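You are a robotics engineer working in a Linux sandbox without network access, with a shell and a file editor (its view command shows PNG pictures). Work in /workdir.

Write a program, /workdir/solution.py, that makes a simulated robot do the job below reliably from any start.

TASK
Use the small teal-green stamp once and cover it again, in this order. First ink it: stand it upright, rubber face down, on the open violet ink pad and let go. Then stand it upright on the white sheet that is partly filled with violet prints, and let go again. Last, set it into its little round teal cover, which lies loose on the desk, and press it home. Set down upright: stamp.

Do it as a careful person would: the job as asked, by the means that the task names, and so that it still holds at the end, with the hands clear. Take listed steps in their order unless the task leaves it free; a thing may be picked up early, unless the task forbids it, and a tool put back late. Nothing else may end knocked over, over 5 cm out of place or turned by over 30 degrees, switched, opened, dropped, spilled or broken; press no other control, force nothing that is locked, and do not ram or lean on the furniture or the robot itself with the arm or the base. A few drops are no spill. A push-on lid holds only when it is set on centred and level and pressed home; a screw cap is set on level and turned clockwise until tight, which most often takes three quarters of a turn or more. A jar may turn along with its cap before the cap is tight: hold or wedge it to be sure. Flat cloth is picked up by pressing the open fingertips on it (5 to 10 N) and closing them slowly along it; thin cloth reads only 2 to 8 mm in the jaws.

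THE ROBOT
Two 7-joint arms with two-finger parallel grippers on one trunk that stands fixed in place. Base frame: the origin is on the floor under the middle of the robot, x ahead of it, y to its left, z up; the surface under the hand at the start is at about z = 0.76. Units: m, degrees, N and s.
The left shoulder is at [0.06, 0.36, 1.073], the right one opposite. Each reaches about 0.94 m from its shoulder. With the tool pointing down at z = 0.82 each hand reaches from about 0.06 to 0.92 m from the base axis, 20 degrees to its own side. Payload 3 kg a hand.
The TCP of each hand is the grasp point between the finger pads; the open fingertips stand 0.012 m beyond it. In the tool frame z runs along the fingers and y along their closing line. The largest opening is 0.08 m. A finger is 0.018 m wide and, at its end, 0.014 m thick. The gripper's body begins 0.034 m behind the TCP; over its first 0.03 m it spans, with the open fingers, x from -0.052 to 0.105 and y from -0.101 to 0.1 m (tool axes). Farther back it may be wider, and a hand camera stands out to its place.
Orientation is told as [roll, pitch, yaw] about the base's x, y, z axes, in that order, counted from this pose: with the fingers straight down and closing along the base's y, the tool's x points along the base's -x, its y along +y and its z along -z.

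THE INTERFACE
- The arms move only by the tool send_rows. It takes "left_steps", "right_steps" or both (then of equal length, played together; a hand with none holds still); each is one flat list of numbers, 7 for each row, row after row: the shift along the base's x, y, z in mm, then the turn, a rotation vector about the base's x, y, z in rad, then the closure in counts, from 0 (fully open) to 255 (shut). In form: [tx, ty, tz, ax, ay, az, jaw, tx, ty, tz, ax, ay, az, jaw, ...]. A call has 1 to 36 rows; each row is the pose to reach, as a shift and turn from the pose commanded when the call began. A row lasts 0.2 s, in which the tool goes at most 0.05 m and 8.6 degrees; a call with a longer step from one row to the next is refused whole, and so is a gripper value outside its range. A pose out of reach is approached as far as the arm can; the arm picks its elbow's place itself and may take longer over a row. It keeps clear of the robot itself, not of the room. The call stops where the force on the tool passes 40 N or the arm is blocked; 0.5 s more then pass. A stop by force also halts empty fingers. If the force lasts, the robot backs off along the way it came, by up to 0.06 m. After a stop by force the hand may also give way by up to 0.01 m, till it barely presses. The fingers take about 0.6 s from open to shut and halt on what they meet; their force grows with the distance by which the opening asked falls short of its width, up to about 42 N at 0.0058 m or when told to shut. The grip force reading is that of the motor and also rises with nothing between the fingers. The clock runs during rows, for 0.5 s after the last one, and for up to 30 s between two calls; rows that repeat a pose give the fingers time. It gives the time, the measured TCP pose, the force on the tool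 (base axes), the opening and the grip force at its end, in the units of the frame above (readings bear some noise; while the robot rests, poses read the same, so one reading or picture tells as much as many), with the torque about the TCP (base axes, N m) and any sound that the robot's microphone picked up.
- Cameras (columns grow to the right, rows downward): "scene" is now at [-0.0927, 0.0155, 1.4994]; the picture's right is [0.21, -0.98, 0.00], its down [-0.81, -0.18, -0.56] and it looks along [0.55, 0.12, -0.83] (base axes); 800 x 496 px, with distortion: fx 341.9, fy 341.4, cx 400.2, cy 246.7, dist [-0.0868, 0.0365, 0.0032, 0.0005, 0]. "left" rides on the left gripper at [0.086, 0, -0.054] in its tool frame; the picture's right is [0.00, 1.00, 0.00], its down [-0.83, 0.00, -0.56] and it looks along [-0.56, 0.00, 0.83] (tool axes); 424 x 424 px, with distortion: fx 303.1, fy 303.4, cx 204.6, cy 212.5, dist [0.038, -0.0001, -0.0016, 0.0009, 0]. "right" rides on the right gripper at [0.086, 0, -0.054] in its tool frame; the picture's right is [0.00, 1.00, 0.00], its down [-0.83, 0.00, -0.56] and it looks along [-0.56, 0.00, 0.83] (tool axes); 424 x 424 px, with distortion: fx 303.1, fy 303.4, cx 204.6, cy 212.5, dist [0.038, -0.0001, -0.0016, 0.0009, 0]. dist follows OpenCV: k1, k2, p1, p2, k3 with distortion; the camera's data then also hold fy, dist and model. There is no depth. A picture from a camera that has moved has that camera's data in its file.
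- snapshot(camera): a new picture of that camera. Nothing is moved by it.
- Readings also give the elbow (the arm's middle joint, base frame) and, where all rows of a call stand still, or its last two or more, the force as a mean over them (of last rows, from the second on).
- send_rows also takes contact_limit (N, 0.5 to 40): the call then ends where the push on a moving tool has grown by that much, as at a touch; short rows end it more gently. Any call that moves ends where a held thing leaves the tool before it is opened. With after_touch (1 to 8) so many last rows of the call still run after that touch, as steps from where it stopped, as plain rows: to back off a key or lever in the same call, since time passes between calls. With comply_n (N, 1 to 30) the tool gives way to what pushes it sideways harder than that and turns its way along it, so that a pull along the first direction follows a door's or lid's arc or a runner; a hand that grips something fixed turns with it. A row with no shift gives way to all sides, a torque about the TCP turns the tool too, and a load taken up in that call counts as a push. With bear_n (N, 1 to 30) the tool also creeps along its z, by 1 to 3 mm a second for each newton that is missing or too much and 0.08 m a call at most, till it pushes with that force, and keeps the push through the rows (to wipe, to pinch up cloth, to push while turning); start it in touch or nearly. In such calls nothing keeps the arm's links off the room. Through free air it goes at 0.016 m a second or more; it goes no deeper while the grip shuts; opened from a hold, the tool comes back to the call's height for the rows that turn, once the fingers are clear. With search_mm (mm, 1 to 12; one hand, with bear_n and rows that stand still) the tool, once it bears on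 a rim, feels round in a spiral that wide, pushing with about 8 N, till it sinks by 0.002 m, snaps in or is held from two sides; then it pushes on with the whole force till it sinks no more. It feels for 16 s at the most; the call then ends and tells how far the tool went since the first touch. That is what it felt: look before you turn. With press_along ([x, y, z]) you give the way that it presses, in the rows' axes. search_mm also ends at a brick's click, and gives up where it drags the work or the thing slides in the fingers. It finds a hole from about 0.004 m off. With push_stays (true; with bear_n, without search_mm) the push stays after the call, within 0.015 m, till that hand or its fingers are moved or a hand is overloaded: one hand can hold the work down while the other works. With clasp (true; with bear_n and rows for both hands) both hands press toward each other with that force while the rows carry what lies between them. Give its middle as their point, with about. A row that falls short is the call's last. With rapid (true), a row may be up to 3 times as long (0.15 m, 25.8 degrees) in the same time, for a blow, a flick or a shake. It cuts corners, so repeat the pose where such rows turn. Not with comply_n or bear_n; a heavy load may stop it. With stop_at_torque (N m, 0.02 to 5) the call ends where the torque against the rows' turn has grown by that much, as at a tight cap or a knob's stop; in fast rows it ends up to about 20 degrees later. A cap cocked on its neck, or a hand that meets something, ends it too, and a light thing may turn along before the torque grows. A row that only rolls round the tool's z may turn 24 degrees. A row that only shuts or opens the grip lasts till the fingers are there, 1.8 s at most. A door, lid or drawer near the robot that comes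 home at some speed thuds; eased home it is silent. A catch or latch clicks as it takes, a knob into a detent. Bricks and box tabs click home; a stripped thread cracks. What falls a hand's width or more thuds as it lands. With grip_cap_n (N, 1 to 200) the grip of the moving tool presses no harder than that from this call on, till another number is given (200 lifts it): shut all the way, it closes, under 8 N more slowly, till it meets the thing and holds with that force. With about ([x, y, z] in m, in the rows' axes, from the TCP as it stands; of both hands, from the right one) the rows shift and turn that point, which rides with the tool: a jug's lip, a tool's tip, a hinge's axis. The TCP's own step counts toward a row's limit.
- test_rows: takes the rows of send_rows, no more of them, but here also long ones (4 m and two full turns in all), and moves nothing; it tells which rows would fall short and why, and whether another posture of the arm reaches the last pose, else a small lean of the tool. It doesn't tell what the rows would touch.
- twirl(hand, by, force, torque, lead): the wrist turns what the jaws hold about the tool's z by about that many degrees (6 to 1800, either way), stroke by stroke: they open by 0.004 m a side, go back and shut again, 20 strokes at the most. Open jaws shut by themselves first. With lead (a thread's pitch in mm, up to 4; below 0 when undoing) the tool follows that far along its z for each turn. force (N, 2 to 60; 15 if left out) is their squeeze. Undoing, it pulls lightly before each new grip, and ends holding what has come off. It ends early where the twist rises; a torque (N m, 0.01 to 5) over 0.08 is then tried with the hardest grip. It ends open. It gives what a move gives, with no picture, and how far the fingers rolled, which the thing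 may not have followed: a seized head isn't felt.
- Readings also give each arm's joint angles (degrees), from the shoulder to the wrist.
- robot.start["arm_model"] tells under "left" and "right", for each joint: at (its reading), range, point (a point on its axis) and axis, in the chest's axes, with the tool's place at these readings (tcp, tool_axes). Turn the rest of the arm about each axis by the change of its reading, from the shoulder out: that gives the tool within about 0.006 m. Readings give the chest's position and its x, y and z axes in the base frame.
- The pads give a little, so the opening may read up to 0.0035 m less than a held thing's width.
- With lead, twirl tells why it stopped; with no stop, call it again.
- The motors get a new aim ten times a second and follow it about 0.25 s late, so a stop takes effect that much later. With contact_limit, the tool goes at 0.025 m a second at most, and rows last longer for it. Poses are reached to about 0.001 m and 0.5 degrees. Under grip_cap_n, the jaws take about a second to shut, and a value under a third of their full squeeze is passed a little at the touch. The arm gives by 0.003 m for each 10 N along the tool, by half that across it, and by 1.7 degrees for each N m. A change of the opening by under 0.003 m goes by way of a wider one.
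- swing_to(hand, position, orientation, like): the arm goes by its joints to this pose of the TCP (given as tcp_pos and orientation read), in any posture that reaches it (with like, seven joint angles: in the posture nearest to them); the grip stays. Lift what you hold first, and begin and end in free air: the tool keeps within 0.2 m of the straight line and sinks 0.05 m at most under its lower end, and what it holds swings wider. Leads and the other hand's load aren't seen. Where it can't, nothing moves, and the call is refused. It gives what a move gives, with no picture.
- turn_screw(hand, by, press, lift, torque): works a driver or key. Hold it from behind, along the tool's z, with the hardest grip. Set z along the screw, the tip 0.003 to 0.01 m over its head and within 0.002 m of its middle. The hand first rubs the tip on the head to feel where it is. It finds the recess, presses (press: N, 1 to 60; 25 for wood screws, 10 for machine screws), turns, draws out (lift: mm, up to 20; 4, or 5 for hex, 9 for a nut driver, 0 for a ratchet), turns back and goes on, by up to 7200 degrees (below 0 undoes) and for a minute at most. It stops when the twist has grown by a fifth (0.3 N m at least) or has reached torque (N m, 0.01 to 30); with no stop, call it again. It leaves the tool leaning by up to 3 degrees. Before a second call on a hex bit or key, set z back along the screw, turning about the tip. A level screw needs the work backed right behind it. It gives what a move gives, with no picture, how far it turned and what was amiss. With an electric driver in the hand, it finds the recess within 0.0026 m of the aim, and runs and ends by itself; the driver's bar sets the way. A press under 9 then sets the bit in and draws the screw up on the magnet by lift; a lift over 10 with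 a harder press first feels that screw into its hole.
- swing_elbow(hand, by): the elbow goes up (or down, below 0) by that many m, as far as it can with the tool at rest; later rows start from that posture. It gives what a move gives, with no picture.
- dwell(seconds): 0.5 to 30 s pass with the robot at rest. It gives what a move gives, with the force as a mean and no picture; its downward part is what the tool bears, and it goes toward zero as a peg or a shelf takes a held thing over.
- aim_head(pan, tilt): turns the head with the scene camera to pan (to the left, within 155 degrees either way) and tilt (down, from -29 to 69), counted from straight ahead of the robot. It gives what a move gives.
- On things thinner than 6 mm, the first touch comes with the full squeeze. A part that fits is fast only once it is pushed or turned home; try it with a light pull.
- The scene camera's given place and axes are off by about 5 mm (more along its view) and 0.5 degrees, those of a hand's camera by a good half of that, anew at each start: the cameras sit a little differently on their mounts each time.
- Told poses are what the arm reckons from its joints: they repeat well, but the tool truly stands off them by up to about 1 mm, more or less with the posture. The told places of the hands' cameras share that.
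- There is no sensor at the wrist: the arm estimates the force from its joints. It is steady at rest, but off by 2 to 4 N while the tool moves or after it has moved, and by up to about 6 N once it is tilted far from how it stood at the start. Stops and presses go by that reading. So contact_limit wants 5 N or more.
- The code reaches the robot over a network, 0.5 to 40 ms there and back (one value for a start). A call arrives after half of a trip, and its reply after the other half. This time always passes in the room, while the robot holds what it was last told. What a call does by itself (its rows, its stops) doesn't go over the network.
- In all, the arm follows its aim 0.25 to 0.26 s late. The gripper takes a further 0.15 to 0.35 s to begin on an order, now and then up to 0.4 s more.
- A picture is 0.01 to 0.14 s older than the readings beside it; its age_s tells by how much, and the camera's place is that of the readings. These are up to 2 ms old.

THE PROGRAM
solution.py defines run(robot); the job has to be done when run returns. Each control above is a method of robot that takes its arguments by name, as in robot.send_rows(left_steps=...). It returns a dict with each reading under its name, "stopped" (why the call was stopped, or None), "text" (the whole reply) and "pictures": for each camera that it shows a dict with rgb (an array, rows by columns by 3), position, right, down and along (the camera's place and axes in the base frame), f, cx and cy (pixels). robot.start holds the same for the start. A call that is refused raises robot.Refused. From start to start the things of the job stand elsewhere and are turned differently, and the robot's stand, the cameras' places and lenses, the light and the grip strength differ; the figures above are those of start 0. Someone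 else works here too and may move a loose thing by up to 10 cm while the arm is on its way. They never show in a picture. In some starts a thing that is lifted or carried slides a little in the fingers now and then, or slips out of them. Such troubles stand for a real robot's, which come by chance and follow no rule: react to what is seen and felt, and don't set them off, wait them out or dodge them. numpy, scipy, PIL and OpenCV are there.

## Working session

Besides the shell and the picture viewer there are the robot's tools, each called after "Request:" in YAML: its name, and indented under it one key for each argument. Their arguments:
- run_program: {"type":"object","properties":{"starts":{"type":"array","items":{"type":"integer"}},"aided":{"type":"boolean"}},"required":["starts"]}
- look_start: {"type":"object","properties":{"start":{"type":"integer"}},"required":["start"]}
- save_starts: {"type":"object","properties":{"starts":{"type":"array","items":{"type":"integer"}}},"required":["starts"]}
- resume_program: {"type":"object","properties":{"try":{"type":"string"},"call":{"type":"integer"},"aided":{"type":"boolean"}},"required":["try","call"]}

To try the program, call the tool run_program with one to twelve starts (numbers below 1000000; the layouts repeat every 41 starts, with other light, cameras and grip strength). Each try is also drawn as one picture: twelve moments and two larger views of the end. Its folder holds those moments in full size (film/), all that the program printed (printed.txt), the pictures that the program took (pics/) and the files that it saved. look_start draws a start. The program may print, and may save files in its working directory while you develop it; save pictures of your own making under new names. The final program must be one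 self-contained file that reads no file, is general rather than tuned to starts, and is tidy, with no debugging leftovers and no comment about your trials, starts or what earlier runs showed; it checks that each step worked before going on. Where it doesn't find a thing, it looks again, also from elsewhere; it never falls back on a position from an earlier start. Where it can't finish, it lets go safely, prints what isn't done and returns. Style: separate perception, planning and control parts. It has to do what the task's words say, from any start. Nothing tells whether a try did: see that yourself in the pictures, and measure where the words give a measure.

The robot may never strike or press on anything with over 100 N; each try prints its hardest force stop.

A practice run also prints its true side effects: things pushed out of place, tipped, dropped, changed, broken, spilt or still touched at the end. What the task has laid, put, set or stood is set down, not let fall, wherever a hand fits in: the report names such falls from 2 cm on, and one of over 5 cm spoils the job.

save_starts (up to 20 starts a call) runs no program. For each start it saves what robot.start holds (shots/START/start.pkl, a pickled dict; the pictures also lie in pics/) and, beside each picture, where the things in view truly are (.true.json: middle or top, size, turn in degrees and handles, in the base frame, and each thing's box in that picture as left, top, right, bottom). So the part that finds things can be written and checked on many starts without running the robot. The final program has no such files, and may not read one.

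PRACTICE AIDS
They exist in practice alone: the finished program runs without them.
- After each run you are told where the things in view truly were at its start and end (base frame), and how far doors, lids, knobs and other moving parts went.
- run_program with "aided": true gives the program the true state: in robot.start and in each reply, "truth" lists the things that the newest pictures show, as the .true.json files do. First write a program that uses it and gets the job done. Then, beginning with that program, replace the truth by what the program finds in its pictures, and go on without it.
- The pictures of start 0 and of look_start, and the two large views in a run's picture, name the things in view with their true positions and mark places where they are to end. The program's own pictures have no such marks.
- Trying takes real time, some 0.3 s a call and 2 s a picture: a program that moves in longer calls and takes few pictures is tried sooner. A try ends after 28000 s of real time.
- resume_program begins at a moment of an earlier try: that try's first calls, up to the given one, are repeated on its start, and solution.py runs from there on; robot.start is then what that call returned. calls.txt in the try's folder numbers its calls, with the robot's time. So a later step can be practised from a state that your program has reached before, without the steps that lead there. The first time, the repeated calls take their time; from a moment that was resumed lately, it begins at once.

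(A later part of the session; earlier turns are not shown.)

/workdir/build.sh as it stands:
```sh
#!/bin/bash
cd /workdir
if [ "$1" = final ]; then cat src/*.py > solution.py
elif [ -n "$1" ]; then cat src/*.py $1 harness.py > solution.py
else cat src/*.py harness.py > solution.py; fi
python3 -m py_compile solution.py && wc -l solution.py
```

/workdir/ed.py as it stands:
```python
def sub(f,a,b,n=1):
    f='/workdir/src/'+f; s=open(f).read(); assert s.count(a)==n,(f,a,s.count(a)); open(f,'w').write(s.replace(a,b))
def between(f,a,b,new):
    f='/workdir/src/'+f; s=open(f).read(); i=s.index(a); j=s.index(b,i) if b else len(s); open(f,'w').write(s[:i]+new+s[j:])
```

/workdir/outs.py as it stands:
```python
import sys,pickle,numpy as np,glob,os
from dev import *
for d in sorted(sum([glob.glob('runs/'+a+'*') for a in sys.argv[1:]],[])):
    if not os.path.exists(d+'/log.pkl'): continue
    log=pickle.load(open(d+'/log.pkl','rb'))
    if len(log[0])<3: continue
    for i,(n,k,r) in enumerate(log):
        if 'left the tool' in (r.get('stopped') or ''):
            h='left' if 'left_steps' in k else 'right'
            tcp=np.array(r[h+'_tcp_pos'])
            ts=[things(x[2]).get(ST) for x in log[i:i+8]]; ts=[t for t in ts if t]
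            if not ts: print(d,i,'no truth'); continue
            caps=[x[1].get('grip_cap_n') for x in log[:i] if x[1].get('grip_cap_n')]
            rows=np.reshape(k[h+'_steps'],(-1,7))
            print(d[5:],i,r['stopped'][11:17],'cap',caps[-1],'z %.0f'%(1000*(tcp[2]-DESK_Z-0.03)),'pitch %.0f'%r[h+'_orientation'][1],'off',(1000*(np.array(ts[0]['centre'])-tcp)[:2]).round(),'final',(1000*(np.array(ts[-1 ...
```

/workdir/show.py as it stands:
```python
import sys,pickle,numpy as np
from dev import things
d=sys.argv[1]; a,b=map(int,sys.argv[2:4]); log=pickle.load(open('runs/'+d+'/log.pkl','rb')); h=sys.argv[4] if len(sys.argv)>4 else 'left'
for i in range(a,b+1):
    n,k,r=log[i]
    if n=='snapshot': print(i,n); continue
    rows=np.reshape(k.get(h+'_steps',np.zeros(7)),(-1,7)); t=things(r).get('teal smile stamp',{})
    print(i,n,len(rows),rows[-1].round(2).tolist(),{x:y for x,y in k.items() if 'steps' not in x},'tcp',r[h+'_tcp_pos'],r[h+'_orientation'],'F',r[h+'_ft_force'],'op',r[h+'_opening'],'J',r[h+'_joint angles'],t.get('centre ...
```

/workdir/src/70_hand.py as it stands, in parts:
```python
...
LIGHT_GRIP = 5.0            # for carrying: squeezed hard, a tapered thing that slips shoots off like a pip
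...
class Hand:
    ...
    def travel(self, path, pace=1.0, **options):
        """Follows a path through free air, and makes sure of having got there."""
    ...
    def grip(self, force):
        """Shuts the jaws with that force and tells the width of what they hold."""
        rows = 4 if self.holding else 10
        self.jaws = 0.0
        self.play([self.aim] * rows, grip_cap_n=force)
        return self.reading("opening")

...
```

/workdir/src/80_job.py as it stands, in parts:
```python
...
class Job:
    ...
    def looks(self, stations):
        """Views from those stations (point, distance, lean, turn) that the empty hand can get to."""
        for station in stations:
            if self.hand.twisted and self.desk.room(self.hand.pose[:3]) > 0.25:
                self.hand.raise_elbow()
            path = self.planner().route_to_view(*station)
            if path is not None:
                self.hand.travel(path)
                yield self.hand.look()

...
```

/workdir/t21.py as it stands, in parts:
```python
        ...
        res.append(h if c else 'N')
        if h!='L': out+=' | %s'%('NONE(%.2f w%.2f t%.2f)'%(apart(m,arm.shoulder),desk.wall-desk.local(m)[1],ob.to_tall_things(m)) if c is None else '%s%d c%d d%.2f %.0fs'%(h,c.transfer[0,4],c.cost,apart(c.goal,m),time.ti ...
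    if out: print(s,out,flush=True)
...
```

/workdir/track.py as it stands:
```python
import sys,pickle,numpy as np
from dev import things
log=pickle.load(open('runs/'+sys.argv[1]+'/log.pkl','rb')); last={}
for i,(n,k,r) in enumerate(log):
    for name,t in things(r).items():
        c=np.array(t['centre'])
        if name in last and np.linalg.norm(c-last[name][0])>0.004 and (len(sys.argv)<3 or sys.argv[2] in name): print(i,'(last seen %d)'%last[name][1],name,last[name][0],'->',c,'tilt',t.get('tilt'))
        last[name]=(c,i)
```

```bash
cd /workdir && sed -i 's/c.transfer\[0,4\],c.cost,apart/c.hold.grasp[4],c.cost,apart/' t21.py && (python3 t4.py $(seq 0 20) > o1.txt & python3 t4.py $(seq 21 40) > o2.txt; wait); cat o1.txt o2.txt | sed 's/ (.*)//' | cut -c1-150
```

```text
0  0.2s | p0 y30>30 z0.82 m40 40 c20 0.4s | p0 y30>30 z0.82 m40 40 c17 0.5s | p0 y30>30 z0.82 m40 40 c8 0.3s 
1  0.3s | p0 y-45>-45 z0.82 m40 40 c14 0.4s | p-18 y-45>-45 z0.82 m40 40 c28 0.8s | p-18 y-45>-45 z0.82 m40 40 c30 0.7s 
2  0.4s | p0 y-45>-45 z0.82 m40 40 c22 0.4s | p0 y-45>-45 z0.82 m40 40 c12 0.4s | p0 y-45>45 z0.82 m40 40 c15 0.4s 
3  0.4s | p0 y120>105 z0.82 m38 38 c25 0.4s | p0 y105>75 z0.82 m40 40 c9 0.5s | p0 y75>45 z0.82 m40 40 c9 0.5s 
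4  0.2s | p0 y-60>-60 z0.82 m40 40 c15 0.4s | p-18 y-60>-60 z0.82 m40 40 c35 0.8s | p32 y-180>-195 z0.82 m39 40 c62 0.7s 
5  0.2s | p0 y-15>-15 z0.82 m40 40 c15 0.4s | p0 y-15>15 z0.82 m40 40 c11 0.4s | p-25 y15>30 z0.82 m40 30 c56 1.2s 
6  0.2s | p0 y-45>-45 z0.82 m40 40 c11 0.4s | p0 y-45>-45 z0.82 m40 40 c9 0.3s | p0 y-45>-45 z0.82 m40 40 c14 0.4s 
7  0.2s | p0 y60>60 z0.82 m38 38 c23 0.4s | p0 y60>60 z0.82 m40 40 c20 0.4s | p0 y60>60 z0.82 m40 40 c11 0.3s 
8  0.2s | p0 y-45>-45 z0.82 m40 40 c19 0.4s | p0 y-45>-45 z0.82 m40 40 c9 0.4s | p0 y-45>75 z0.82 m40 39 c22 0.4s 
9  0.2s | p0 y-15>-15 z0.82 m40 40 c14 0.4s | p-18 y-15>-15 z0.82 m40 40 c30 0.9s | p-25 y-15>-30 z0.82 m40 30 c48 0.9s 
10  0.3s | p0 y30>30 z0.82 m38 37 c14 0.4s | p0 y30>30 z0.82 m40 40 c15 0.4s | p-18 y15>0 z0.82 m40 34 c34 0.9s 
11  0.2s | p-18 y90>45 z0.82 m15 15 c117 1.7s | p-18 y45>15 z0.82 m40 40 c27 0.8s | p-18 y15>15 z0.82 m40 40 c37 0.8s 
12  0.3s | p0 y-45>-45 z0.82 m40 40 c16 0.4s | p0 y-45>-45 z0.82 m40 40 c14 0.4s | p0 y-45>-45 z0.82 m40 40 c12 0.4s 
13  0.2s | p0 y-45>-45 z0.82 m40 40 c19 0.4s | p0 y-45>-45 z0.82 m40 40 c8 0.4s | p-18 y-45>-15 z0.82 m40 40 c32 0.8s 
14  0.2s | p0 y30>30 z0.82 m40 40 c19 0.4s | p0 y30>30 z0.82 m40 40 c16 0.4s | p-18 y30>15 z0.82 m40 40 c34 0.8s 
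15  0.2s | p0 y-45>-45 z0.82 m40 40 c23 0.4s | p0 y-45>-45 z0.82 m40 40 c23 0.4s | p0 y-45>-45 z0.82 m40 40 c7 0.4s 
16  0.3s | p0 y0>0 z0.82 m40 40 c18 0.4s | p0 y0>0 z0.82 m40 40 c14 0.4s | p-25 y0>-30 z0.82 m40 40 c49 1.0s 
17  0.3s | p0 y75>75 z0.82 m40 40 c23 0.4s | p0 y75>75 z0.82 m40 40 c19 0.5s | p0 y75>75 z0.82 m40 40 c12 0.5s 
18  0.3s | p0 y90>90 z0.82 m40 40 c24 0.4s | p0 y90>60 z0.82 m40 40 c11 0.4s | p-18 y45>15 z0.82 m40 40 c31 0.8s 
19  0.2s | p0 y-45>-45 z0.82 m40 40 c14 0.4s | p0 y-45>-45 z0.82 m40 40 c12 0.4s | p-18 y-45>-45 z0.82 m40 40 c32 0.8s 
20  0.2s | p0 y-60>-60 z0.82 m40 40 c14 0.4s | p0 y-60>-60 z0.82 m40 40 c11 0.3s | p0 y-60>-60 z0.82 m40 40 c12 0.4s 
21  0.3s | p0 y75>75 z0.82 m40 40 c17 0.4s | p0 y75>60 z0.82 m40 40 c13 0.5s | p0 y60>60 z0.82 m40 40 c17 0.4s 
22  0.2s | p0 y-45>-45 z0.82 m40 40 c15 0.4s | p0 y-45>-45 z0.82 m40 40 c22 0.4s | p0 y-45>-75 z0.82 m40 36 c17 0.3s 
23  0.2s | p0 y-60>-60 z0.82 m40 40 c17 0.4s | p0 y-60>-60 z0.82 m40 40 c8 0.4s | p-18 y-60>-60 z0.82 m40 40 c31 0.8s 
24  0.2s | p0 y-75>-75 z0.82 m40 40 c15 0.4s | p-18 y-75>-60 z0.82 m40 40 c33 0.9s | p-18 y-60>-60 z0.82 m40 40 c35 0.6s 
25  0.3s | p0 y90>75 z0.82 m38 36 c26 0.4s | p0 y75>60 z0.82 m40 40 c13 0.4s | p0 y60>60 z0.82 m40 40 c13 0.4s 
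26  0.2s | p0 y-15>-15 z0.82 m40 40 c14 0.4s | p0 y-15>-15 z0.82 m40 40 c8 0.4s | NONE 
27  0.3s | p-18 y75>30 z0.82 m35 35 c48 1.5s | p0 y30>30 z0.82 m40 40 c17 0.4s | p0 y30>30 z0.82 m40 40 c12 0.4s 
28  0.2s | p0 y-45>-45 z0.82 m40 40 c15 0.4s | p-18 y-45>-45 z0.82 m40 40 c29 0.8s | p44 y-150>-165 z0.82 m40 31 c89 0.9s 
29  0.2s | p0 y-15>-15 z0.82 m40 40 c12 0.4s | p0 y-15>-15 z0.82 m40 40 c11 0.4s | p0 y-15>-15 z0.82 m40 40 c11 0.4s 
30  0.2s | p0 y-45>-45 z0.82 m40 40 c16 0.4s | p0 y-45>-45 z0.82 m40 40 c16 0.4s | p0 y-45>-45 z0.82 m40 40 c12 0.4s 
31  0.2s | p0 y-30>-30 z0.82 m40 40 c14 0.4s | p-18 y-30>-45 z0.82 m40 40 c33 0.9s | p-18 y-45>-30 z0.82 m40 40 c34 0.5s 
32  0.2s | p0 y60>60 z0.82 m36 36 c21 0.4s | p-18 y60>15 z0.82 m40 40 c33 1.0s | p-18 y15>15 z0.82 m40 40 c28 0.7s 
33  0.2s | p-18 y15>15 z0.82 m40 40 c33 0.6s | p-18 y15>15 z0.82 m40 40 c31 1.0s | p-18 y15>-30 z0.82 m40 40 c32 0.7s 
34  0.2s | p0 y-45>-45 z0.82 m40 40 c14 0.4s | p0 y-45>-45 z0.82 m40 40 c19 0.4s | p32 y-135>-180 z0.82 m40 40 c64 0.9s 
35  0.2s | p0 y90>75 z0.82 m35 35 c27 0.4s | p-18 y60>15 z0.82 m40 40 c33 0.9s | p-18 y15>15 z0.82 m40 40 c33 0.7s 
36  0.2s | p0 y45>45 z0.82 m37 37 c22 0.4s | p-18 y45>15 z0.82 m40 40 c28 1.0s | p-18 y15>15 z0.82 m40 40 c31 0.7s 
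37  0.2s | p0 y-45>-45 z0.82 m40 40 c22 0.4s | p0 y-45>-30 z0.82 m40 37 c18 0.4s | p0 y-30>-30 z0.82 m40 40 c12 0.4s 
38  0.3s | p0 y-15>-15 z0.82 m40 40 c14 0.4s | p0 y-15>-15 z0.82 m40 40 c8 0.4s | p0 y-15>-15 z0.82 m40 40 c13 0.4s 
39  0.2s | p0 y-60>-60 z0.82 m40 40 c13 0.4s | p0 y-60>-60 z0.82 m40 40 c10 0.4s | p0 y-60>-60 z0.82 m40 40 c14 0.4s 
40  0.3s | p0 y-60>-60 z0.82 m40 40 c13 0.4s | p0 y-60>-60 z0.82 m40 40 c7 0.3s | p0 y-60>-60 z0.82 m40 40 c12 0.4s 
```

```bash
cd /workdir && (python3 t21.py 1 $(seq 0 20) > o1.txt & python3 t21.py 2 $(seq 21 40) > o2.txt; wait); cat o1.txt o2.txt | grep -o "NONE([^)]*)\|{.*}"
```

```text
NONE(0.89 w0.41 t0.11)
{'L': 87, 'l': 32, 'R': 2, 'r': 1, 'N': 1}
{'L': 90, 'l': 28, 'R': 0, 'r': 1, 'N': 0}
```

```bash
cd /workdir && python3 - <<'E'
from ed import *
sub('80_job.py','''        if path is not None:
            self.hand.travel([*path[:-1]''','''        if path is not None:
            self.hand.grip(LIGHT_GRIP)
            self.hand.travel([*path[:-1]''')
E
./build.sh
```

```text
1950 solution.py
```

Request:
run_program:
  starts: [41,42,43,44,45,46,47,48,49,50,51,52]
  aided: true

```text
start 41: the program ran to its end; ended at 256 s after 130 calls; force stops 0; side effects: none; picture: runs/030_start41/film.png
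truly, at the start (base frame, m): teal smile stamp middle [0.795, 0.075, 0.78], turned -137.0 degrees; violet ink pad middle [0.493, 0.129, 0.766], turned -41.0 degrees; half stamped sheet middle [0.623, -0.191, 0.76], its own corners [[0.463, -0.105, 0.76], [0.489, -0.314, 0.76], [0.784, -0.277, 0.76], [0.758, -0.069, 0.761]], 100% lying open; cover of the teal stamp middle [0.561, 0.018, 0.763], turned 39.0 degrees; lid of the violet ink pad middle [0.7, 0.2, 0.766], turned -90.0 degrees; pink wink stamp middle [0.638, -0.065, 0.782], turned -50.0 degrees; cream heart stamp middle [0.671, -0.059, 0.782], turned -100.0 degrees; cover of the pink stamp middle [0.638, -0.065, 0.763], turned -50.0 degrees; cover of the cream stamp middle [0.671, -0.059, 0.763], turned -100.0 degrees
truly, at the end (base frame, m): teal smile stamp middle [0.561, 0.018, 0.782], turned -3.0 degrees; violet ink pad middle [0.493, 0.128, 0.766], turned -41.0 degrees; half stamped sheet middle [0.623, -0.191, 0.76], its own corners [[0.463, -0.105, 0.76], [0.489, -0.314, 0.76], [0.784, -0.277, 0.76], [0.758, -0.069, 0.761]], 100% lying open; cover of the teal stamp middle [0.561, 0.018, 0.763], turned 39.0 degrees; lid of the red ink pad middle [0.54, -0.73, 0.77], turned -86.0 degrees; red ink pad middle [0.54, -0.728, 0.766], turned -86.0 degrees; lid of the violet ink pad middle [0.7, 0.2, 0.766], turned -90.0 degrees
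29 On the way to the violet ink pad: the left arm was stopped in row 15 (left hand): the held thing left the tool; the commanded pose is now the measured one.
32 On the way to the violet ink pad: the stamp is not where it was.
49 On the way to the violet ink pad: the left arm was stopped in row 8 (left hand): the held thing left the tool; the commanded pose is now the measured one.
130 calls, pictures 36, cpu 16

start 42: the program ran to its end; ended at 154 s after 88 calls; force stops 0; side effects: none; picture: runs/030_start42/film.png
truly, at the start (base frame, m): teal smile stamp middle [0.63, 0.169, 0.78], turned 133.0 degrees; violet ink pad middle [0.599, 0.003, 0.766], turned -92.0 degrees; half stamped sheet middle [0.673, -0.191, 0.76], its own corners [[0.513, -0.105, 0.76], [0.539, -0.314, 0.76], [0.834, -0.277, 0.76], [0.808, -0.069, 0.761]], 100% lying open; cover of the teal stamp middle [0.685, 0.094, 0.763], turned 5.0 degrees; pink wink stamp middle [0.688, -0.065, 0.782], turned -50.0 degrees; cover of the pink stamp middle [0.688, -0.065, 0.763], turned -50.0 degrees; cream heart stamp middle [0.721, -0.059, 0.782], turned -100.0 degrees; lid of the violet ink pad middle [0.75, 0.2, 0.766], turned -90.0 degrees; cover of the cream stamp middle [0.721, -0.059, 0.763], turned -100.0 degrees
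truly, at the end (base frame, m): teal smile stamp middle [0.684, 0.094, 0.782], turned 120.0 degrees; violet ink pad middle [0.599, 0.003, 0.766], turned -92.0 degrees; half stamped sheet middle [0.673, -0.191, 0.76], its own corners [[0.513, -0.105, 0.76], [0.538, -0.313, 0.76], [0.833, -0.277, 0.76], [0.808, -0.069, 0.761]], 100% lying open; cover of the teal stamp middle [0.684, 0.094, 0.763], turned 5.0 degrees; lid of the red ink pad middle [0.59, -0.73, 0.77], turned -86.0 degrees; red ink pad middle [0.59, -0.728, 0.766], turned -86.0 degrees
23 On the way to the violet ink pad: the stamp is not where it was.
88 calls, pictures 28, cpu 12

start 43: the program ran to its end; ended at 163 s after 88 calls; force stops 0; side effects: none; picture: runs/030_start43/film.png
truly, at the start (base frame, m): teal smile stamp middle [0.522, 0.295, 0.78], turned 97.0 degrees; violet ink pad middle [0.486, 0.119, 0.766], turned 89.0 degrees; half stamped sheet middle [0.623, -0.091, 0.76], its own corners [[0.463, -0.005, 0.76], [0.489, -0.214, 0.76], [0.784, -0.177, 0.76], [0.758, 0.031, 0.761]], 100% lying open; cover of the teal stamp middle [0.819, 0.358, 0.763], turned 111.0 degrees; pink wink stamp middle [0.638, 0.035, 0.782], turned -50.0 degrees; cover of the pink stamp middle [0.638, 0.035, 0.763], turned -50.0 degrees; cream heart stamp middle [0.671, 0.041, 0.782], turned -100.0 degrees; cover of the cream stamp middle [0.671, 0.041, 0.763], turned -100.0 degrees; lid of the violet ink pad middle [0.7, 0.3, 0.766], turned -90.0 degrees
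truly, at the end (base frame, m): teal smile stamp middle [0.818, 0.357, 0.782], turned 116.0 degrees; violet ink pad middle [0.486, 0.119, 0.766], turned 89.0 degrees; half stamped sheet middle [0.606, -0.088, 0.76], its own corners [[0.456, 0.014, 0.76], [0.46, -0.196, 0.76], [0.757, -0.189, 0.76], [0.753, 0.02, 0.761]], 100% lying open; cover of the teal stamp middle [0.818, 0.357, 0.763], turned 111.0 degrees; lid of the red ink pad middle [0.54, -0.63, 0.77], turned -86.0 degrees; red ink pad middle [0.54, -0.628, 0.766], turned -86.0 degrees; lid of the green ink pad middle [0.535, -0.75, 0.77], turned -93.0 degrees; pink wink stamp middle [0.638, 0.035, 0.782], turned -50.0 degrees; green ink pad middle [0.535, -0.748, 0.766], turned -93.0 degrees; lid of the violet ink pad middle [0.7, 0.3, 0.766], turned -90.0 degrees; cream heart stamp middle [0.671, 0.041, 0.782], turned -100.0 degrees
23 On the way to the violet ink pad: the stamp is not where it was.
88 calls, pictures 28, cpu 13

start 44: the program ran to its end; ended at 156 s after 78 calls; force stops 0; side effects: none; picture: runs/030_start44/film.png
truly, at the start (base frame, m): teal smile stamp middle [0.217, 0.698, 0.78], turned 28.0 degrees; violet ink pad middle [0.552, 0.643, 0.766], turned -59.0 degrees; half stamped sheet middle [0.576, 0.376, 0.76], its own corners [[0.402, 0.324, 0.76], [0.568, 0.195, 0.76], [0.75, 0.429, 0.76], [0.585, 0.558, 0.761]], 100% lying open; cover of the teal stamp middle [0.695, 0.637, 0.763], turned -75.0 degrees; lid of the violet ink pad middle [0.354, 0.707, 0.766], turned -45.0 degrees
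truly, at the end (base frame, m): teal smile stamp middle [0.695, 0.637, 0.782], turned -9.0 degrees; violet ink pad middle [0.552, 0.643, 0.766], turned -59.0 degrees; half stamped sheet middle [0.575, 0.377, 0.76], its own corners [[0.4, 0.326, 0.76], [0.564, 0.195, 0.76], [0.749, 0.427, 0.76], [0.585, 0.558, 0.761]], 100% lying open; cover of the teal stamp middle [0.695, 0.637, 0.763], turned -75.0 degrees; pink wink stamp middle [0.497, 0.476, 0.782], turned -5.0 degrees; cream heart stamp middle [0.516, 0.503, 0.782], turned -55.0 degrees
78 calls, pictures 24, cpu 13

start 45: the program ran to its end; ended at 400 s after 184 calls; force stops 0; side effects: none; picture: runs/030_start45/film.png
truly, at the start (base frame, m): teal smile stamp middle [0.681, 0.254, 0.78], turned -94.0 degrees; violet ink pad middle [0.797, 0.134, 0.766], turned -143.0 degrees; half stamped sheet middle [0.723, -0.141, 0.76], its own corners [[0.563, -0.055, 0.76], [0.589, -0.264, 0.76], [0.884, -0.227, 0.76], [0.858, -0.019, 0.761]], 100% lying open; cover of the teal stamp middle [0.902, 0.107, 0.763], turned 124.0 degrees; lid of the violet ink pad middle [0.8, 0.25, 0.766], turned -90.0 degrees; pink wink stamp middle [0.738, -0.015, 0.782], turned -50.0 degrees; cover of the pink stamp middle [0.738, -0.015, 0.763], turned -50.0 degrees; cream heart stamp middle [0.771, -0.009, 0.782], turned -100.0 degrees
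truly, at the end (base frame, m): teal smile stamp middle [0.838, 0.044, 0.78], turned 48.0 degrees; violet ink pad middle [0.798, 0.134, 0.766], turned -143.0 degrees; half stamped sheet middle [0.724, -0.144, 0.76], its own corners [[0.566, -0.054, 0.76], [0.586, -0.263, 0.76], [0.882, -0.234, 0.76], [0.862, -0.025, 0.761]], 100% lying open; cover of the teal stamp middle [0.982, 0.121, 0.763], turned 115.0 degrees; lid of the red ink pad middle [0.64, -0.68, 0.77], turned -86.0 degrees; red ink pad middle [0.64, -0.678, 0.766], turned -86.0 degrees
66 On the way to the teal cover: the left arm was stopped in row 20 (left hand): the held thing left the tool; the commanded pose is now the measured one.
100 On the way to the teal cover: the stamp does not stand yet.
113 On the way to the teal cover: the right arm was stopped in row 20 (right hand): the held thing left the tool; the commanded pose is now the measured one.
146 On the way to the teal cover: the left arm was stopped in row 16 (left hand): the held thing left the tool; the commanded pose is now the measured one.
172 On the way to the teal cover: the teal cover had to be sought with an empty hand.
177 On the way to the teal cover: neither arm has a way to move the stamp.
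182 On the way to the teal cover: neither arm has a way to move the stamp.
182 Gave up: too many attempts failed. Not done: cover the stamp.
184 calls, pictures 50, cpu 26

start 46: the program ran to its end; ended at 145 s after 78 calls; force stops 0; side effects: none; picture: runs/030_start46/film.png
truly, at the start (base frame, m): teal smile stamp middle [0.641, 0.257, 0.78], turned -95.0 degrees; violet ink pad middle [0.618, 0.132, 0.766], turned -75.0 degrees; half stamped sheet middle [0.723, -0.091, 0.76], its own corners [[0.563, -0.005, 0.76], [0.589, -0.214, 0.76], [0.884, -0.177, 0.76], [0.858, 0.031, 0.761]], 100% lying open; cover of the teal stamp middle [0.92, 0.322, 0.763], turned -83.0 degrees; pink wink stamp middle [0.738, 0.035, 0.782], turned -50.0 degrees
truly, at the end (base frame, m): teal smile stamp middle [0.921, 0.322, 0.782], turned -140.0 degrees; violet ink pad middle [0.618, 0.132, 0.766], turned -75.0 degrees; half stamped sheet middle [0.719, -0.088, 0.76], its own corners [[0.56, 0.0, 0.76], [0.582, -0.208, 0.76], [0.878, -0.177, 0.76], [0.855, 0.032, 0.761]], 100% lying open; cover of the teal stamp middle [0.921, 0.322, 0.763], turned -83.0 degrees; lid of the red ink pad middle [0.64, -0.63, 0.77], turned -86.0 degrees; red ink pad middle [0.64, -0.628, 0.766], turned -86.0 degrees
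78 calls, pictures 24, cpu 12

start 47: the program ran to its end; ended at 267 s after 138 calls; force stops 0; side effects: none; picture: runs/030_start47/film.png
truly, at the start (base frame, m): teal smile stamp middle [0.611, 0.116, 0.78], turned -67.0 degrees; violet ink pad middle [0.527, 0.05, 0.766], turned -29.0 degrees; half stamped sheet middle [0.623, -0.141, 0.76], its own corners [[0.463, -0.055, 0.76], [0.489, -0.264, 0.76], [0.784, -0.227, 0.76], [0.758, -0.019, 0.761]], 100% lying open; cover of the teal stamp middle [0.584, 0.265, 0.763], turned 173.0 degrees; lid of the violet ink pad middle [0.7, 0.25, 0.766], turned -90.0 degrees; pink wink stamp middle [0.638, -0.015, 0.782], turned -50.0 degrees; cream heart stamp middle [0.671, -0.009, 0.782], turned -100.0 degrees; cover of the pink stamp middle [0.638, -0.015, 0.763], turned -50.0 degrees; cover of the cream stamp middle [0.671, -0.009, 0.763], turned -100.0 degrees
truly, at the end (base frame, m): teal smile stamp middle [0.584, 0.264, 0.782], turned -3.0 degrees; violet ink pad middle [0.527, 0.05, 0.766], turned -29.0 degrees; half stamped sheet middle [0.624, -0.144, 0.76], its own corners [[0.463, -0.061, 0.76], [0.492, -0.269, 0.76], [0.786, -0.227, 0.76], [0.757, -0.019, 0.761]], 100% lying open; cover of the teal stamp middle [0.584, 0.264, 0.763], turned 173.0 degrees; lid of the red ink pad middle [0.54, -0.68, 0.77], turned -86.0 degrees; red ink pad middle [0.54, -0.678, 0.766], turned -86.0 degrees; lid of the violet ink pad middle [0.7, 0.25, 0.766], turned -90.0 degrees
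29 On the way to the violet ink pad: the left arm was stopped in row 9 (left hand): the held thing left the tool; the commanded pose is now the measured one.
32 On the way to the violet ink pad: the stamp is not where it was.
95 On the way to the teal cover: the left arm was stopped in row 20 (left hand): the held thing left the tool; the commanded pose is now the measured one.
138 calls, pictures 39, cpu 14

start 48: the program ran to its end; ended at 142 s after 77 calls; force stops 0; side effects: none; picture: runs/030_start48/film.png
truly, at the start (base frame, m): teal smile stamp middle [0.516, 0.324, 0.78], turned -50.0 degrees; violet ink pad middle [0.486, 0.199, 0.766], turned -113.0 degrees; half stamped sheet middle [0.623, -0.141, 0.76], its own corners [[0.463, -0.055, 0.76], [0.489, -0.264, 0.76], [0.784, -0.227, 0.76], [0.758, -0.019, 0.761]], 100% lying open; cover of the teal stamp middle [0.767, 0.014, 0.763], turned 80.0 degrees; pink wink stamp middle [0.638, -0.015, 0.782], turned -50.0 degrees; cream heart stamp middle [0.671, -0.009, 0.782], turned -100.0 degrees; cover of the pink stamp middle [0.638, -0.015, 0.763], turned -50.0 degrees; cover of the cream stamp middle [0.671, -0.009, 0.763], turned -100.0 degrees; lid of the violet ink pad middle [0.7, 0.25, 0.766], turned -90.0 degrees
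truly, at the end (base frame, m): teal smile stamp middle [0.768, 0.015, 0.782], turned -80.0 degrees; violet ink pad middle [0.486, 0.199, 0.766], turned -113.0 degrees; half stamped sheet middle [0.62, -0.139, 0.76], its own corners [[0.461, -0.052, 0.76], [0.485, -0.261, 0.76], [0.78, -0.226, 0.76], [0.756, -0.018, 0.761]], 100% lying open; cover of the teal stamp middle [0.768, 0.015, 0.763], turned 80.0 degrees; lid of the red ink pad middle [0.54, -0.68, 0.77], turned -86.0 degrees; red ink pad middle [0.54, -0.678, 0.766], turned -86.0 degrees; lid of the violet ink pad middle [0.7, 0.25, 0.766], turned -90.0 degrees
77 calls, pictures 24, cpu 11

start 49: the program ran to its end; ended at 148 s after 79 calls; force stops 0; side effects: none; picture: runs/030_start49/film.png
truly, at the start (base frame, m): teal smile stamp middle [0.57, 0.293, 0.78], turned -10.0 degrees; violet ink pad middle [0.513, 0.052, 0.766], turned 28.0 degrees; half stamped sheet middle [0.623, -0.141, 0.76], its own corners [[0.463, -0.055, 0.76], [0.489, -0.264, 0.76], [0.784, -0.227, 0.76], [0.758, -0.019, 0.761]], 100% lying open; cover of the teal stamp middle [0.829, 0.278, 0.763], turned 172.0 degrees; pink wink stamp middle [0.638, -0.015, 0.782], turned -50.0 degrees; cream heart stamp middle [0.671, -0.009, 0.782], turned -100.0 degrees; cover of the pink stamp middle [0.638, -0.015, 0.763], turned -50.0 degrees; cover of the cream stamp middle [0.671, -0.009, 0.763], turned -100.0 degrees; lid of the violet ink pad middle [0.7, 0.25, 0.766], turned -90.0 degrees
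truly, at the end (base frame, m): teal smile stamp middle [0.829, 0.278, 0.782], turned 125.0 degrees; violet ink pad middle [0.513, 0.051, 0.766], turned 28.0 degrees; half stamped sheet middle [0.624, -0.141, 0.76], its own corners [[0.464, -0.055, 0.76], [0.49, -0.264, 0.76], [0.784, -0.227, 0.76], [0.759, -0.019, 0.761]], 100% lying open; cover of the teal stamp middle [0.829, 0.278, 0.763], turned 172.0 degrees; lid of the red ink pad middle [0.54, -0.68, 0.77], turned -86.0 degrees; red ink pad middle [0.54, -0.678, 0.766], turned -86.0 degrees; lid of the violet ink pad middle [0.7, 0.25, 0.766], turned -90.0 degrees
79 calls, pictures 24, cpu 11

start 50: the program ran to its end; ended at 151 s after 79 calls; force stops 0; side effects: none; picture: runs/030_start50/film.png
truly, at the start (base frame, m): teal smile stamp middle [0.719, 0.168, 0.78], turned -99.0 degrees; violet ink pad middle [0.609, 0.058, 0.766], turned -158.0 degrees; half stamped sheet middle [0.723, -0.141, 0.76], its own corners [[0.563, -0.055, 0.76], [0.589, -0.264, 0.76], [0.884, -0.227, 0.76], [0.858, -0.019, 0.761]], 100% lying open; cover of the teal stamp middle [0.893, 0.134, 0.763], turned -135.0 degrees; pink wink stamp middle [0.738, -0.015, 0.782], turned -50.0 degrees; cream heart stamp middle [0.771, -0.009, 0.782], turned -100.0 degrees; cover of the pink stamp middle [0.738, -0.015, 0.763], turned -50.0 degrees; lid of the violet ink pad middle [0.8, 0.25, 0.766], turned -90.0 degrees; cover of the cream stamp middle [0.771, -0.009, 0.763], turned -100.0 degrees
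truly, at the end (base frame, m): teal smile stamp middle [0.893, 0.134, 0.782], turned -98.0 degrees; violet ink pad middle [0.61, 0.058, 0.766], turned -158.0 degrees; half stamped sheet middle [0.716, -0.142, 0.76], its own corners [[0.554, -0.06, 0.76], [0.584, -0.267, 0.76], [0.878, -0.224, 0.76], [0.848, -0.017, 0.761]], 100% lying open; cover of the teal stamp middle [0.893, 0.134, 0.763], turned -135.0 degrees; lid of the red ink pad middle [0.64, -0.68, 0.77], turned -86.0 degrees; red ink pad middle [0.64, -0.678, 0.766], turned -86.0 degrees
79 calls, pictures 24, cpu 13

start 51: the program ran to its end; ended at 148 s after 80 calls; force stops 0; side effects: none; picture: runs/030_start51/film.png
truly, at the start (base frame, m): teal smile stamp middle [0.788, 0.086, 0.78], turned 163.0 degrees; violet ink pad middle [0.694, 0.05, 0.766], turned 99.0 degrees; half stamped sheet middle [0.623, -0.191, 0.76], its own corners [[0.463, -0.105, 0.76], [0.489, -0.314, 0.76], [0.784, -0.277, 0.76], [0.758, -0.069, 0.761]], 100% lying open; cover of the teal stamp middle [0.862, 0.072, 0.763], turned 97.0 degrees; lid of the violet ink pad middle [0.7, 0.2, 0.766], turned -90.0 degrees; pink wink stamp middle [0.638, -0.065, 0.782], turned -50.0 degrees; cover of the pink stamp middle [0.638, -0.065, 0.763], turned -50.0 degrees; cream heart stamp middle [0.671, -0.059, 0.782], turned -100.0 degrees; cover of the cream stamp middle [0.671, -0.059, 0.763], turned -100.0 degrees
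truly, at the end (base frame, m): teal smile stamp middle [0.863, 0.072, 0.782], turned 148.0 degrees; violet ink pad middle [0.695, 0.049, 0.766], turned 99.0 degrees; half stamped sheet middle [0.621, -0.185, 0.76], its own corners [[0.465, -0.091, 0.76], [0.48, -0.3, 0.76], [0.777, -0.278, 0.76], [0.761, -0.069, 0.761]], 100% lying open; cover of the teal stamp middle [0.863, 0.072, 0.763], turned 97.0 degrees; lid of the red ink pad middle [0.54, -0.73, 0.77], turned -86.0 degrees; red ink pad middle [0.54, -0.728, 0.766], turned -86.0 degrees; lid of the violet ink pad middle [0.7, 0.2, 0.766], turned -90.0 degrees
80 calls, pictures 25, cpu 13

start 52: the program ran to its end; ended at 61 s after 46 calls; force stops 0; side effects: none; picture: runs/030_start52/film.png
truly, at the start (base frame, m): teal smile stamp middle [0.612, 0.335, 0.78], turned 21.0 degrees; violet ink pad middle [0.574, 0.009, 0.766], turned 118.0 degrees; half stamped sheet middle [0.673, -0.191, 0.76], its own corners [[0.513, -0.105, 0.76], [0.539, -0.314, 0.76], [0.834, -0.277, 0.76], [0.808, -0.069, 0.761]], 100% lying open; cover of the teal stamp middle [0.825, 0.033, 0.763], turned 26.0 degrees; pink wink stamp middle [0.688, -0.065, 0.782], turned -50.0 degrees; cover of the pink stamp middle [0.688, -0.065, 0.763], turned -50.0 degrees; cream heart stamp middle [0.721, -0.059, 0.782], turned -100.0 degrees; lid of the violet ink pad middle [0.75, 0.2, 0.766], turned -90.0 degrees
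truly, at the end (base frame, m): violet ink pad middle [0.574, 0.009, 0.766], turned 118.0 degrees; half stamped sheet middle [0.673, -0.191, 0.76], its own corners [[0.513, -0.105, 0.76], [0.539, -0.314, 0.76], [0.834, -0.277, 0.76], [0.808, -0.069, 0.761]], 100% lying open; cover of the teal stamp middle [0.825, 0.033, 0.763], turned 26.0 degrees; pink wink stamp middle [0.688, -0.065, 0.782], turned -50.0 degrees; cream heart stamp middle [0.721, -0.059, 0.782], turned -100.0 degrees; cover of the pink stamp middle [0.688, -0.065, 0.763], turned -50.0 degrees; cover of the cream stamp middle [0.721, -0.059, 0.763], turned -100.0 degrees; lid of the violet ink pad middle [0.75, 0.2, 0.766], turned -90.0 degrees
21 On the way to the violet ink pad: the left arm has no clear way.
24 On the way to the violet ink pad: the right arm fell short.
26 On the way to the violet ink pad: the right arm fell short.
28 On the way to the violet ink pad: the right arm fell short.
30 On the way to the violet ink pad: the right arm fell short.
32 On the way to the violet ink pad: the right arm fell short.
34 On the way to the violet ink pad: the right arm fell short.
36 On the way to the violet ink pad: the right arm fell short.
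38 On the way to the violet ink pad: the right arm fell short.
40 On the way to the violet ink pad: the right arm fell short.
42 On the way to the violet ink pad: the right arm fell short.
44 On the way to the violet ink pad: the right arm fell short.
44 Gave up: too many attempts failed. Not done: ink the stamp, stamp the sheet, cover the stamp.
46 calls, pictures 9, cpu 9
```

```bash
cd /workdir; python3 outs.py 030; cut -c1-200 runs/030_start52/debug.txt | head -24; python3 show.py 030_start52 1 3 right | cut -c1-260;  python3 show.py 030_start52 19 26 right | cut -c1-260; python3 show.py 030_start52 19 23 left | cut -c1-260
```

```text
030_start41 29 row 15 cap 5.0 z 34 pitch -0 off [ 89. -32.] final [ 89. -32.] z 11 tilt 101
030_start41 49 row 8  cap 5.0 z 9 pitch 0 off [-5.  1.] final [-6.  1.] z 10 tilt 101
030_start45 66 row 20 cap 5.0 z 34 pitch 32 off [ 21. -23.] final [ 21. -23.] z 11 tilt 101
030_start45 113 row 20 cap 5.0 z 20 pitch 25 off [-26.  13.] final [-26.  13.] z 11 tilt 101
030_start45 146 row 16 cap 5.0 z 34 pitch 32 off [-33. -63.] final [-33. -63.] z 20 tilt 0
030_start47 29 row 9  cap 5.0 z 35 pitch -0 off [37. 31.] final [37. 31.] z 11 tilt 101
030_start47 95 row 20 cap 5.0 z 34 pitch -0 off [-14. 134.] final [-77.  47.] z 11 tilt 101
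030_start49 64 row 6  cap 25.0 z 0 pitch 0 off [ 0. -1.] final [280. 432.] z 31 tilt 0
   13 find sheet True [ 598. -202.  760.]
   21 calibrate [-1.3 -0.9 -2.  -0.7  4.2 -7. ]
   21 find pad True [574.  10. 772.]
   21 find cover True [824.7  33.2 762. ] sup 1.00 err [-0.3  0.2 -0.1] true tilt 0
   21 find stamp True [611.3 335.1 760. ] tilt 0 sup 0.96 err [-0.7  0.1 -0.4] true tilt 0
On the way to the violet ink pad: the left arm has no clear way.
   [23 send_rows] right hand out of reach, approached as far as the arm can: row 7 (row 7: the arm would mee
   [24 send_rows] right hand out of reach, approached as far as the arm can: row 1 (row 1: the arm would mee
On the way to the violet ink pad: the right arm fell short.
   [26 send_rows] right hand out of reach, approached as far as the arm can: row 1 (row 1: the arm would mee
On the way to the violet ink pad: the right arm fell short.
   [28 send_rows] right hand out of reach, approached as far as the arm can: row 1 (row 1: the arm would mee
On the way to the violet ink pad: the right arm fell short.
   [30 send_rows] right hand out of reach, approached as far as the arm can: row 1 (row 1: the arm would mee
On the way to the violet ink pad: the right arm fell short.
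   [32 send_rows] right hand out of reach, approached as far as the arm can: row 1 (row 1: the arm would mee
On the way to the violet ink pad: the right arm fell short.
   [34 send_rows] right hand out of reach, approached as far as the arm can: row 1 (row 1: the arm would mee
On the way to the violet ink pad: the right arm fell short.
   [36 send_rows] right hand out of reach, approached as far as the arm can: row 1 (row 1: the arm would mee
On the way to the violet ink pad: the right arm fell short.
   [38 send_rows] right hand out of reach, approached as far as the arm can: row 1 (row 1: the arm would mee
On the way to the violet ink pad: the right arm fell short.
   [40 send_rows] right hand out of reach, approached as far as the arm can: row 1 (row 1: the arm would mee
1 send_rows 14 [-101.97, -365.31, 58.0, 0.0, 0.0, 0.0, 0.0] {} tcp [0.4198, -0.4996, 1.1029] [0.0, 0.0, -0.1] F [0.0, 0.8, -0.8] op 0.0802 J [1.3, -32.1, -19.8, 143.4, -11.3, 67.5, -11.3] [0.612, 0.335, 0.78] 0 
2 send_rows 1 [0.0, 0.0, 0.0, 0.0, 0.0, 0.0, 0.0] {} tcp [0.4199, -0.4995, 1.1028] [0.0, 0.0, -0.1] F [0.4, 0.8, -0.5] op 0.0802 J [1.3, -32.1, -19.8, 143.4, -11.3, 67.5, -11.3] [0.612, 0.335, 0.78] 0 
3 swing_elbow 1 [0.0, 0.0, 0.0, 0.0, 0.0, 0.0, 0.0] {'hand': 'left', 'by': 0.2} tcp [0.4199, -0.4995, 1.1028] [0.0, 0.0, -0.1] F [0.3, 0.5, -0.5] op 0.0802 J [1.3, -32.1, -19.8, 143.4, -11.3, 67.5, -11.3] [0.612, 0.335, 0.78] 0 
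19 snapshot
20 send_rows 1 [0.0, 0.0, 0.0, 0.0, 0.0, 0.0, 0.0] {} tcp [0.4198, -0.4995, 1.1028] [0.0, 0.0, -0.1] F [0.0, -0.1, 0.4] op 0.0802 J [1.2, -32.1, -19.8, 143.4, -11.2, 67.5, -11.3] [0.612, 0.335, 0.78] 0 
21 snapshot
22 send_rows 3 [0.0, 0.0, 0.0, 0.0, 0.0, 0.0, 0.0] {} tcp [0.4198, -0.4995, 1.1028] [0.0, 0.0, -0.1] F [-0.1, 0.1, 1.0] op 0.0802 J [1.2, -32.1, -19.8, 143.4, -11.2, 67.5, -11.3] [0.612, 0.335, 0.78] 0 
23 send_rows 20 [158.52, 739.85, -214.2, 0.11, -0.18, 1.1, 0.0] {} tcp [0.4742, -0.2444, 1.0291] [-0.3, -4.0, 21.8] F [0.2, -0.3, 0.7] op 0.0802 J [20.9, -19.4, -5.3, 146.9, -2.1, 48.4, -4.6] [0.612, 0.335, 0.78] 0 
24 send_rows 5 [7.93, 36.99, -10.71, 0.01, -0.0, 0.06, 0.0] {} tcp [0.4742, -0.2443, 1.029] [-0.1, -4.1, 21.8] F [0.1, -0.2, 0.5] op 0.0802 J [20.9, -19.5, -5.4, 147.0, -2.0, 48.3, -4.7] [0.612, 0.335, 0.78] 0 
25 send_rows 3 [0.0, 0.0, 0.0, 0.0, 0.0, 0.0, 0.0] {} tcp [0.4742, -0.2444, 1.029] [-0.1, -4.1, 21.8] F [0.2, -0.2, 0.4] op 0.0802 J [20.9, -19.5, -5.4, 147.0, -2.0, 48.3, -4.7] [0.612, 0.335, 0.78] 0 
26 send_rows 18 [112.04, 521.74, -151.11, 0.1, -0.1, 0.78, 0.0] {} tcp [0.4742, -0.2444, 1.029] [-0.1, -4.1, 21.8] F [0.0, -0.2, 0.3] op 0.0802 J [20.9, -19.5, -5.4, 147.0, -2.0, 48.3, -4.7] [0.612, 0.335, 0.78] 0 
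19 snapshot
20 send_rows 9 [-46.71, -9.41, 91.85, 0.01, 0.22, 0.26, 0.0] {} tcp [0.6616, -0.1727, 0.9208] [0.2, 0.3, 6.4] F [-0.8, -1.4, -2.5] op 0.0802 J [39.9, 69.2, 5.4, 30.0, -5.0, 81.2, 49.0] [0.612, 0.335, 0.78] 0 
21 snapshot
22 send_rows 1 [0.0, 0.0, 0.0, 0.0, 0.0, 0.0, 0.0] {} tcp [0.6616, -0.1727, 0.9208] [0.2, 0.3, 6.4] F [-1.0, -1.2, -2.7] op 0.0802 J [39.9, 69.2, 5.4, 30.0, -5.0, 81.2, 49.0] [0.612, 0.335, 0.78] 0 
23 send_rows 1 [0.0, 0.0, 0.0, 0.0, 0.0, 0.0, 0.0] {} tcp [0.6615, -0.1731, 0.921] [0.2, 0.3, 6.4] F [-0.6, -1.4, -1.4] op 0.0802 J [39.8, 69.6, 5.7, 29.3, -5.3, 81.6, 49.0] [0.612, 0.335, 0.78] 0 
```

```bash
cd /workdir && cut -c1-170 runs/030_start45/debug.txt | sed -n '20,200p' | grep -v "lost False"; python3 track.py 030_start45 cover
```

```text
   52 look_holding foot [ 0.7  0.1 30.1] axis [-0.3 -0. ] sup 1.00 open 18.6 z 5.4 tilt 0.2 err [ 0.   0.3 -1. ] true tilt 0
   54 dab True z 29.9 F [-0.5, -1.5, 9.7]
   57 find stamp True [ 646.9 -161.3  760. ] tilt 0 sup 0.97 err [-0.1  0.7 -0.4] true tilt 0
Done: stamp the sheet.
   57 plan_carry left pitch 32>32 yaw -180>-180 z 0.824 cost 66
   60 find stamp True [ 647.6 -161.4  760. ] tilt 0 sup 0.96 err [ 0.6  0.6 -0.4] true tilt 0
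   63 find stamp True [ 647.6 -161.4  760. ] tilt 0 sup 0.95 err [ 0.6  0.6 -0.4] true tilt 0
   [66 send_rows] stopped in row 20 (left hand): the held thing left the tool; the commanded pose is now the
On the way to the teal cover: the left arm was stopped in row 20 (left hand): the held thing left the tool; the commanded pose is now the measured one.
   74 find lost True [819.8 -36.  783.6] tilt 116 level 0 err [ 3.5 -3.6  3.8] true tilt 101
   86 calibrate [-0.7 -1.7 -6.1 -2.9  4.8 -0.8]
   86 plan_carry right pitch 18>25 yaw 206>65 z 0.800 cost 143
   89 find stamp True [819.8 -36.  783.6] tilt 116 sup 0.00 err [ 3.5 -3.6  3.8] true tilt 101
   92 find stamp True [819.8 -36.  783.6] tilt 116 sup 0.00 err [ 2.5 -3.6  3.8] true tilt 101
On the way to the teal cover: the stamp does not stand yet.
  105 find lost True [ 688.8 -303.8  774.2] tilt 101 level 0 err [ 1.6 -0.6 -0.5] true tilt 101
  105 plan_carry right pitch -22>58 yaw -6>-51 z 0.796 cost 146
  107 find stamp True [ 688.8 -303.8  774.2] tilt 101 sup 0.00 err [ 1.6 -0.6 -0.5] true tilt 101
  110 find stamp True [ 688.8 -303.8  774.2] tilt 101 sup 0.00 err [ 1.6 -0.6 -0.5] true tilt 101
   [113 send_rows] stopped in row 20 (right hand): the held thing left the tool; the commanded pose is now th
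On the way to the teal cover: the right arm was stopped in row 20 (right hand): the held thing left the tool; the commanded pose is now the measured one.
  120 find lost True [ 656.5 -297.4  774.2] tilt 101 level 0 err [ 1.6 -1.1 -0.5] true tilt 101
  120 plan_carry right pitch -22>58 yaw -29>-74 z 0.796 cost 149
  122 find stamp True [ 656.5 -297.4  774.2] tilt 101 sup 0.00 err [ 1.6 -1.1 -0.5] true tilt 101
  125 find stamp True [ 656.5 -297.4  774.2] tilt 101 sup 0.00 err [ 1.6 -1.1 -0.5] true tilt 101
  133 find stamp True [ 639.4 -288.8  760. ] tilt 0 sup 0.93 err [ 0.4  0.2 -0.4] true tilt 0
  136 plan_carry left pitch 32>32 yaw -195>-195 z 0.824 cost 82
  139 find stamp True [ 639.7 -289.   760. ] tilt 0 sup 0.95 err [ 0.7 -0.  -0.4] true tilt 0
  142 find stamp True [ 639.6 -288.9  760. ] tilt 0 sup 0.99 err [ 0.6  0.1 -0.4] true tilt 0
   [146 send_rows] stopped in row 16 (left hand): the held thing left the tool; the commanded pose is now the
On the way to the teal cover: the left arm was stopped in row 16 (left hand): the held thing left the tool; the commanded pose is now the measured one.
  154 find lost True [838.4  45.1 760. ] tilt 0 level 0 err [ 0.4  0.1 -0.4] true tilt 0
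  154 plan_carry left pitch 32>32 yaw -180>-180 z 0.824 cost 68
  157 find stamp True [838.3  44.7 760. ] tilt 0 sup 0.97 err [ 0.3 -0.3 -0.4] true tilt 0
  160 find stamp True [838.8  44.7 760. ] tilt 0 sup 0.92 err [ 0.8 -0.3 -0.4] true tilt 0
  164 look_holding foot [-15.1   0.2  25.1] axis [30.1 -0.3] sup 1.00 open 20.5 z 35.1 tilt 0.4 err [ 1.   0.3 -0.2] true tilt 0
  164 find cover True [982.  121.2 762. ] sup 1.00 err [-0.   0.2 -0.1] true tilt 0
  172 find cover True [982.  121.8 762. ] sup 0.91 err [ 0.   0.8 -0.1] true tilt 0
On the way to the teal cover: the teal cover had to be sought with an empty hand.
  177 find lost True [838.7  44.3 760. ] tilt 0 level 0 err [ 0.7  0.3 -0.4] true tilt 0
On the way to the teal cover: neither arm has a way to move the stamp.
  182 find lost True [837.6  44.5 760. ] tilt 0 level 0 err [-0.4  0.5 -0.4] true tilt 0
On the way to the teal cover: neither arm has a way to move the stamp.
Gave up: too many attempts failed. Not done: cover the stamp.
calls, pictures 50, cpu 26
146 (last seen 145) cover of the teal stamp [0.902 0.107 0.763] -> [0.982 0.121 0.763] tilt 0
```

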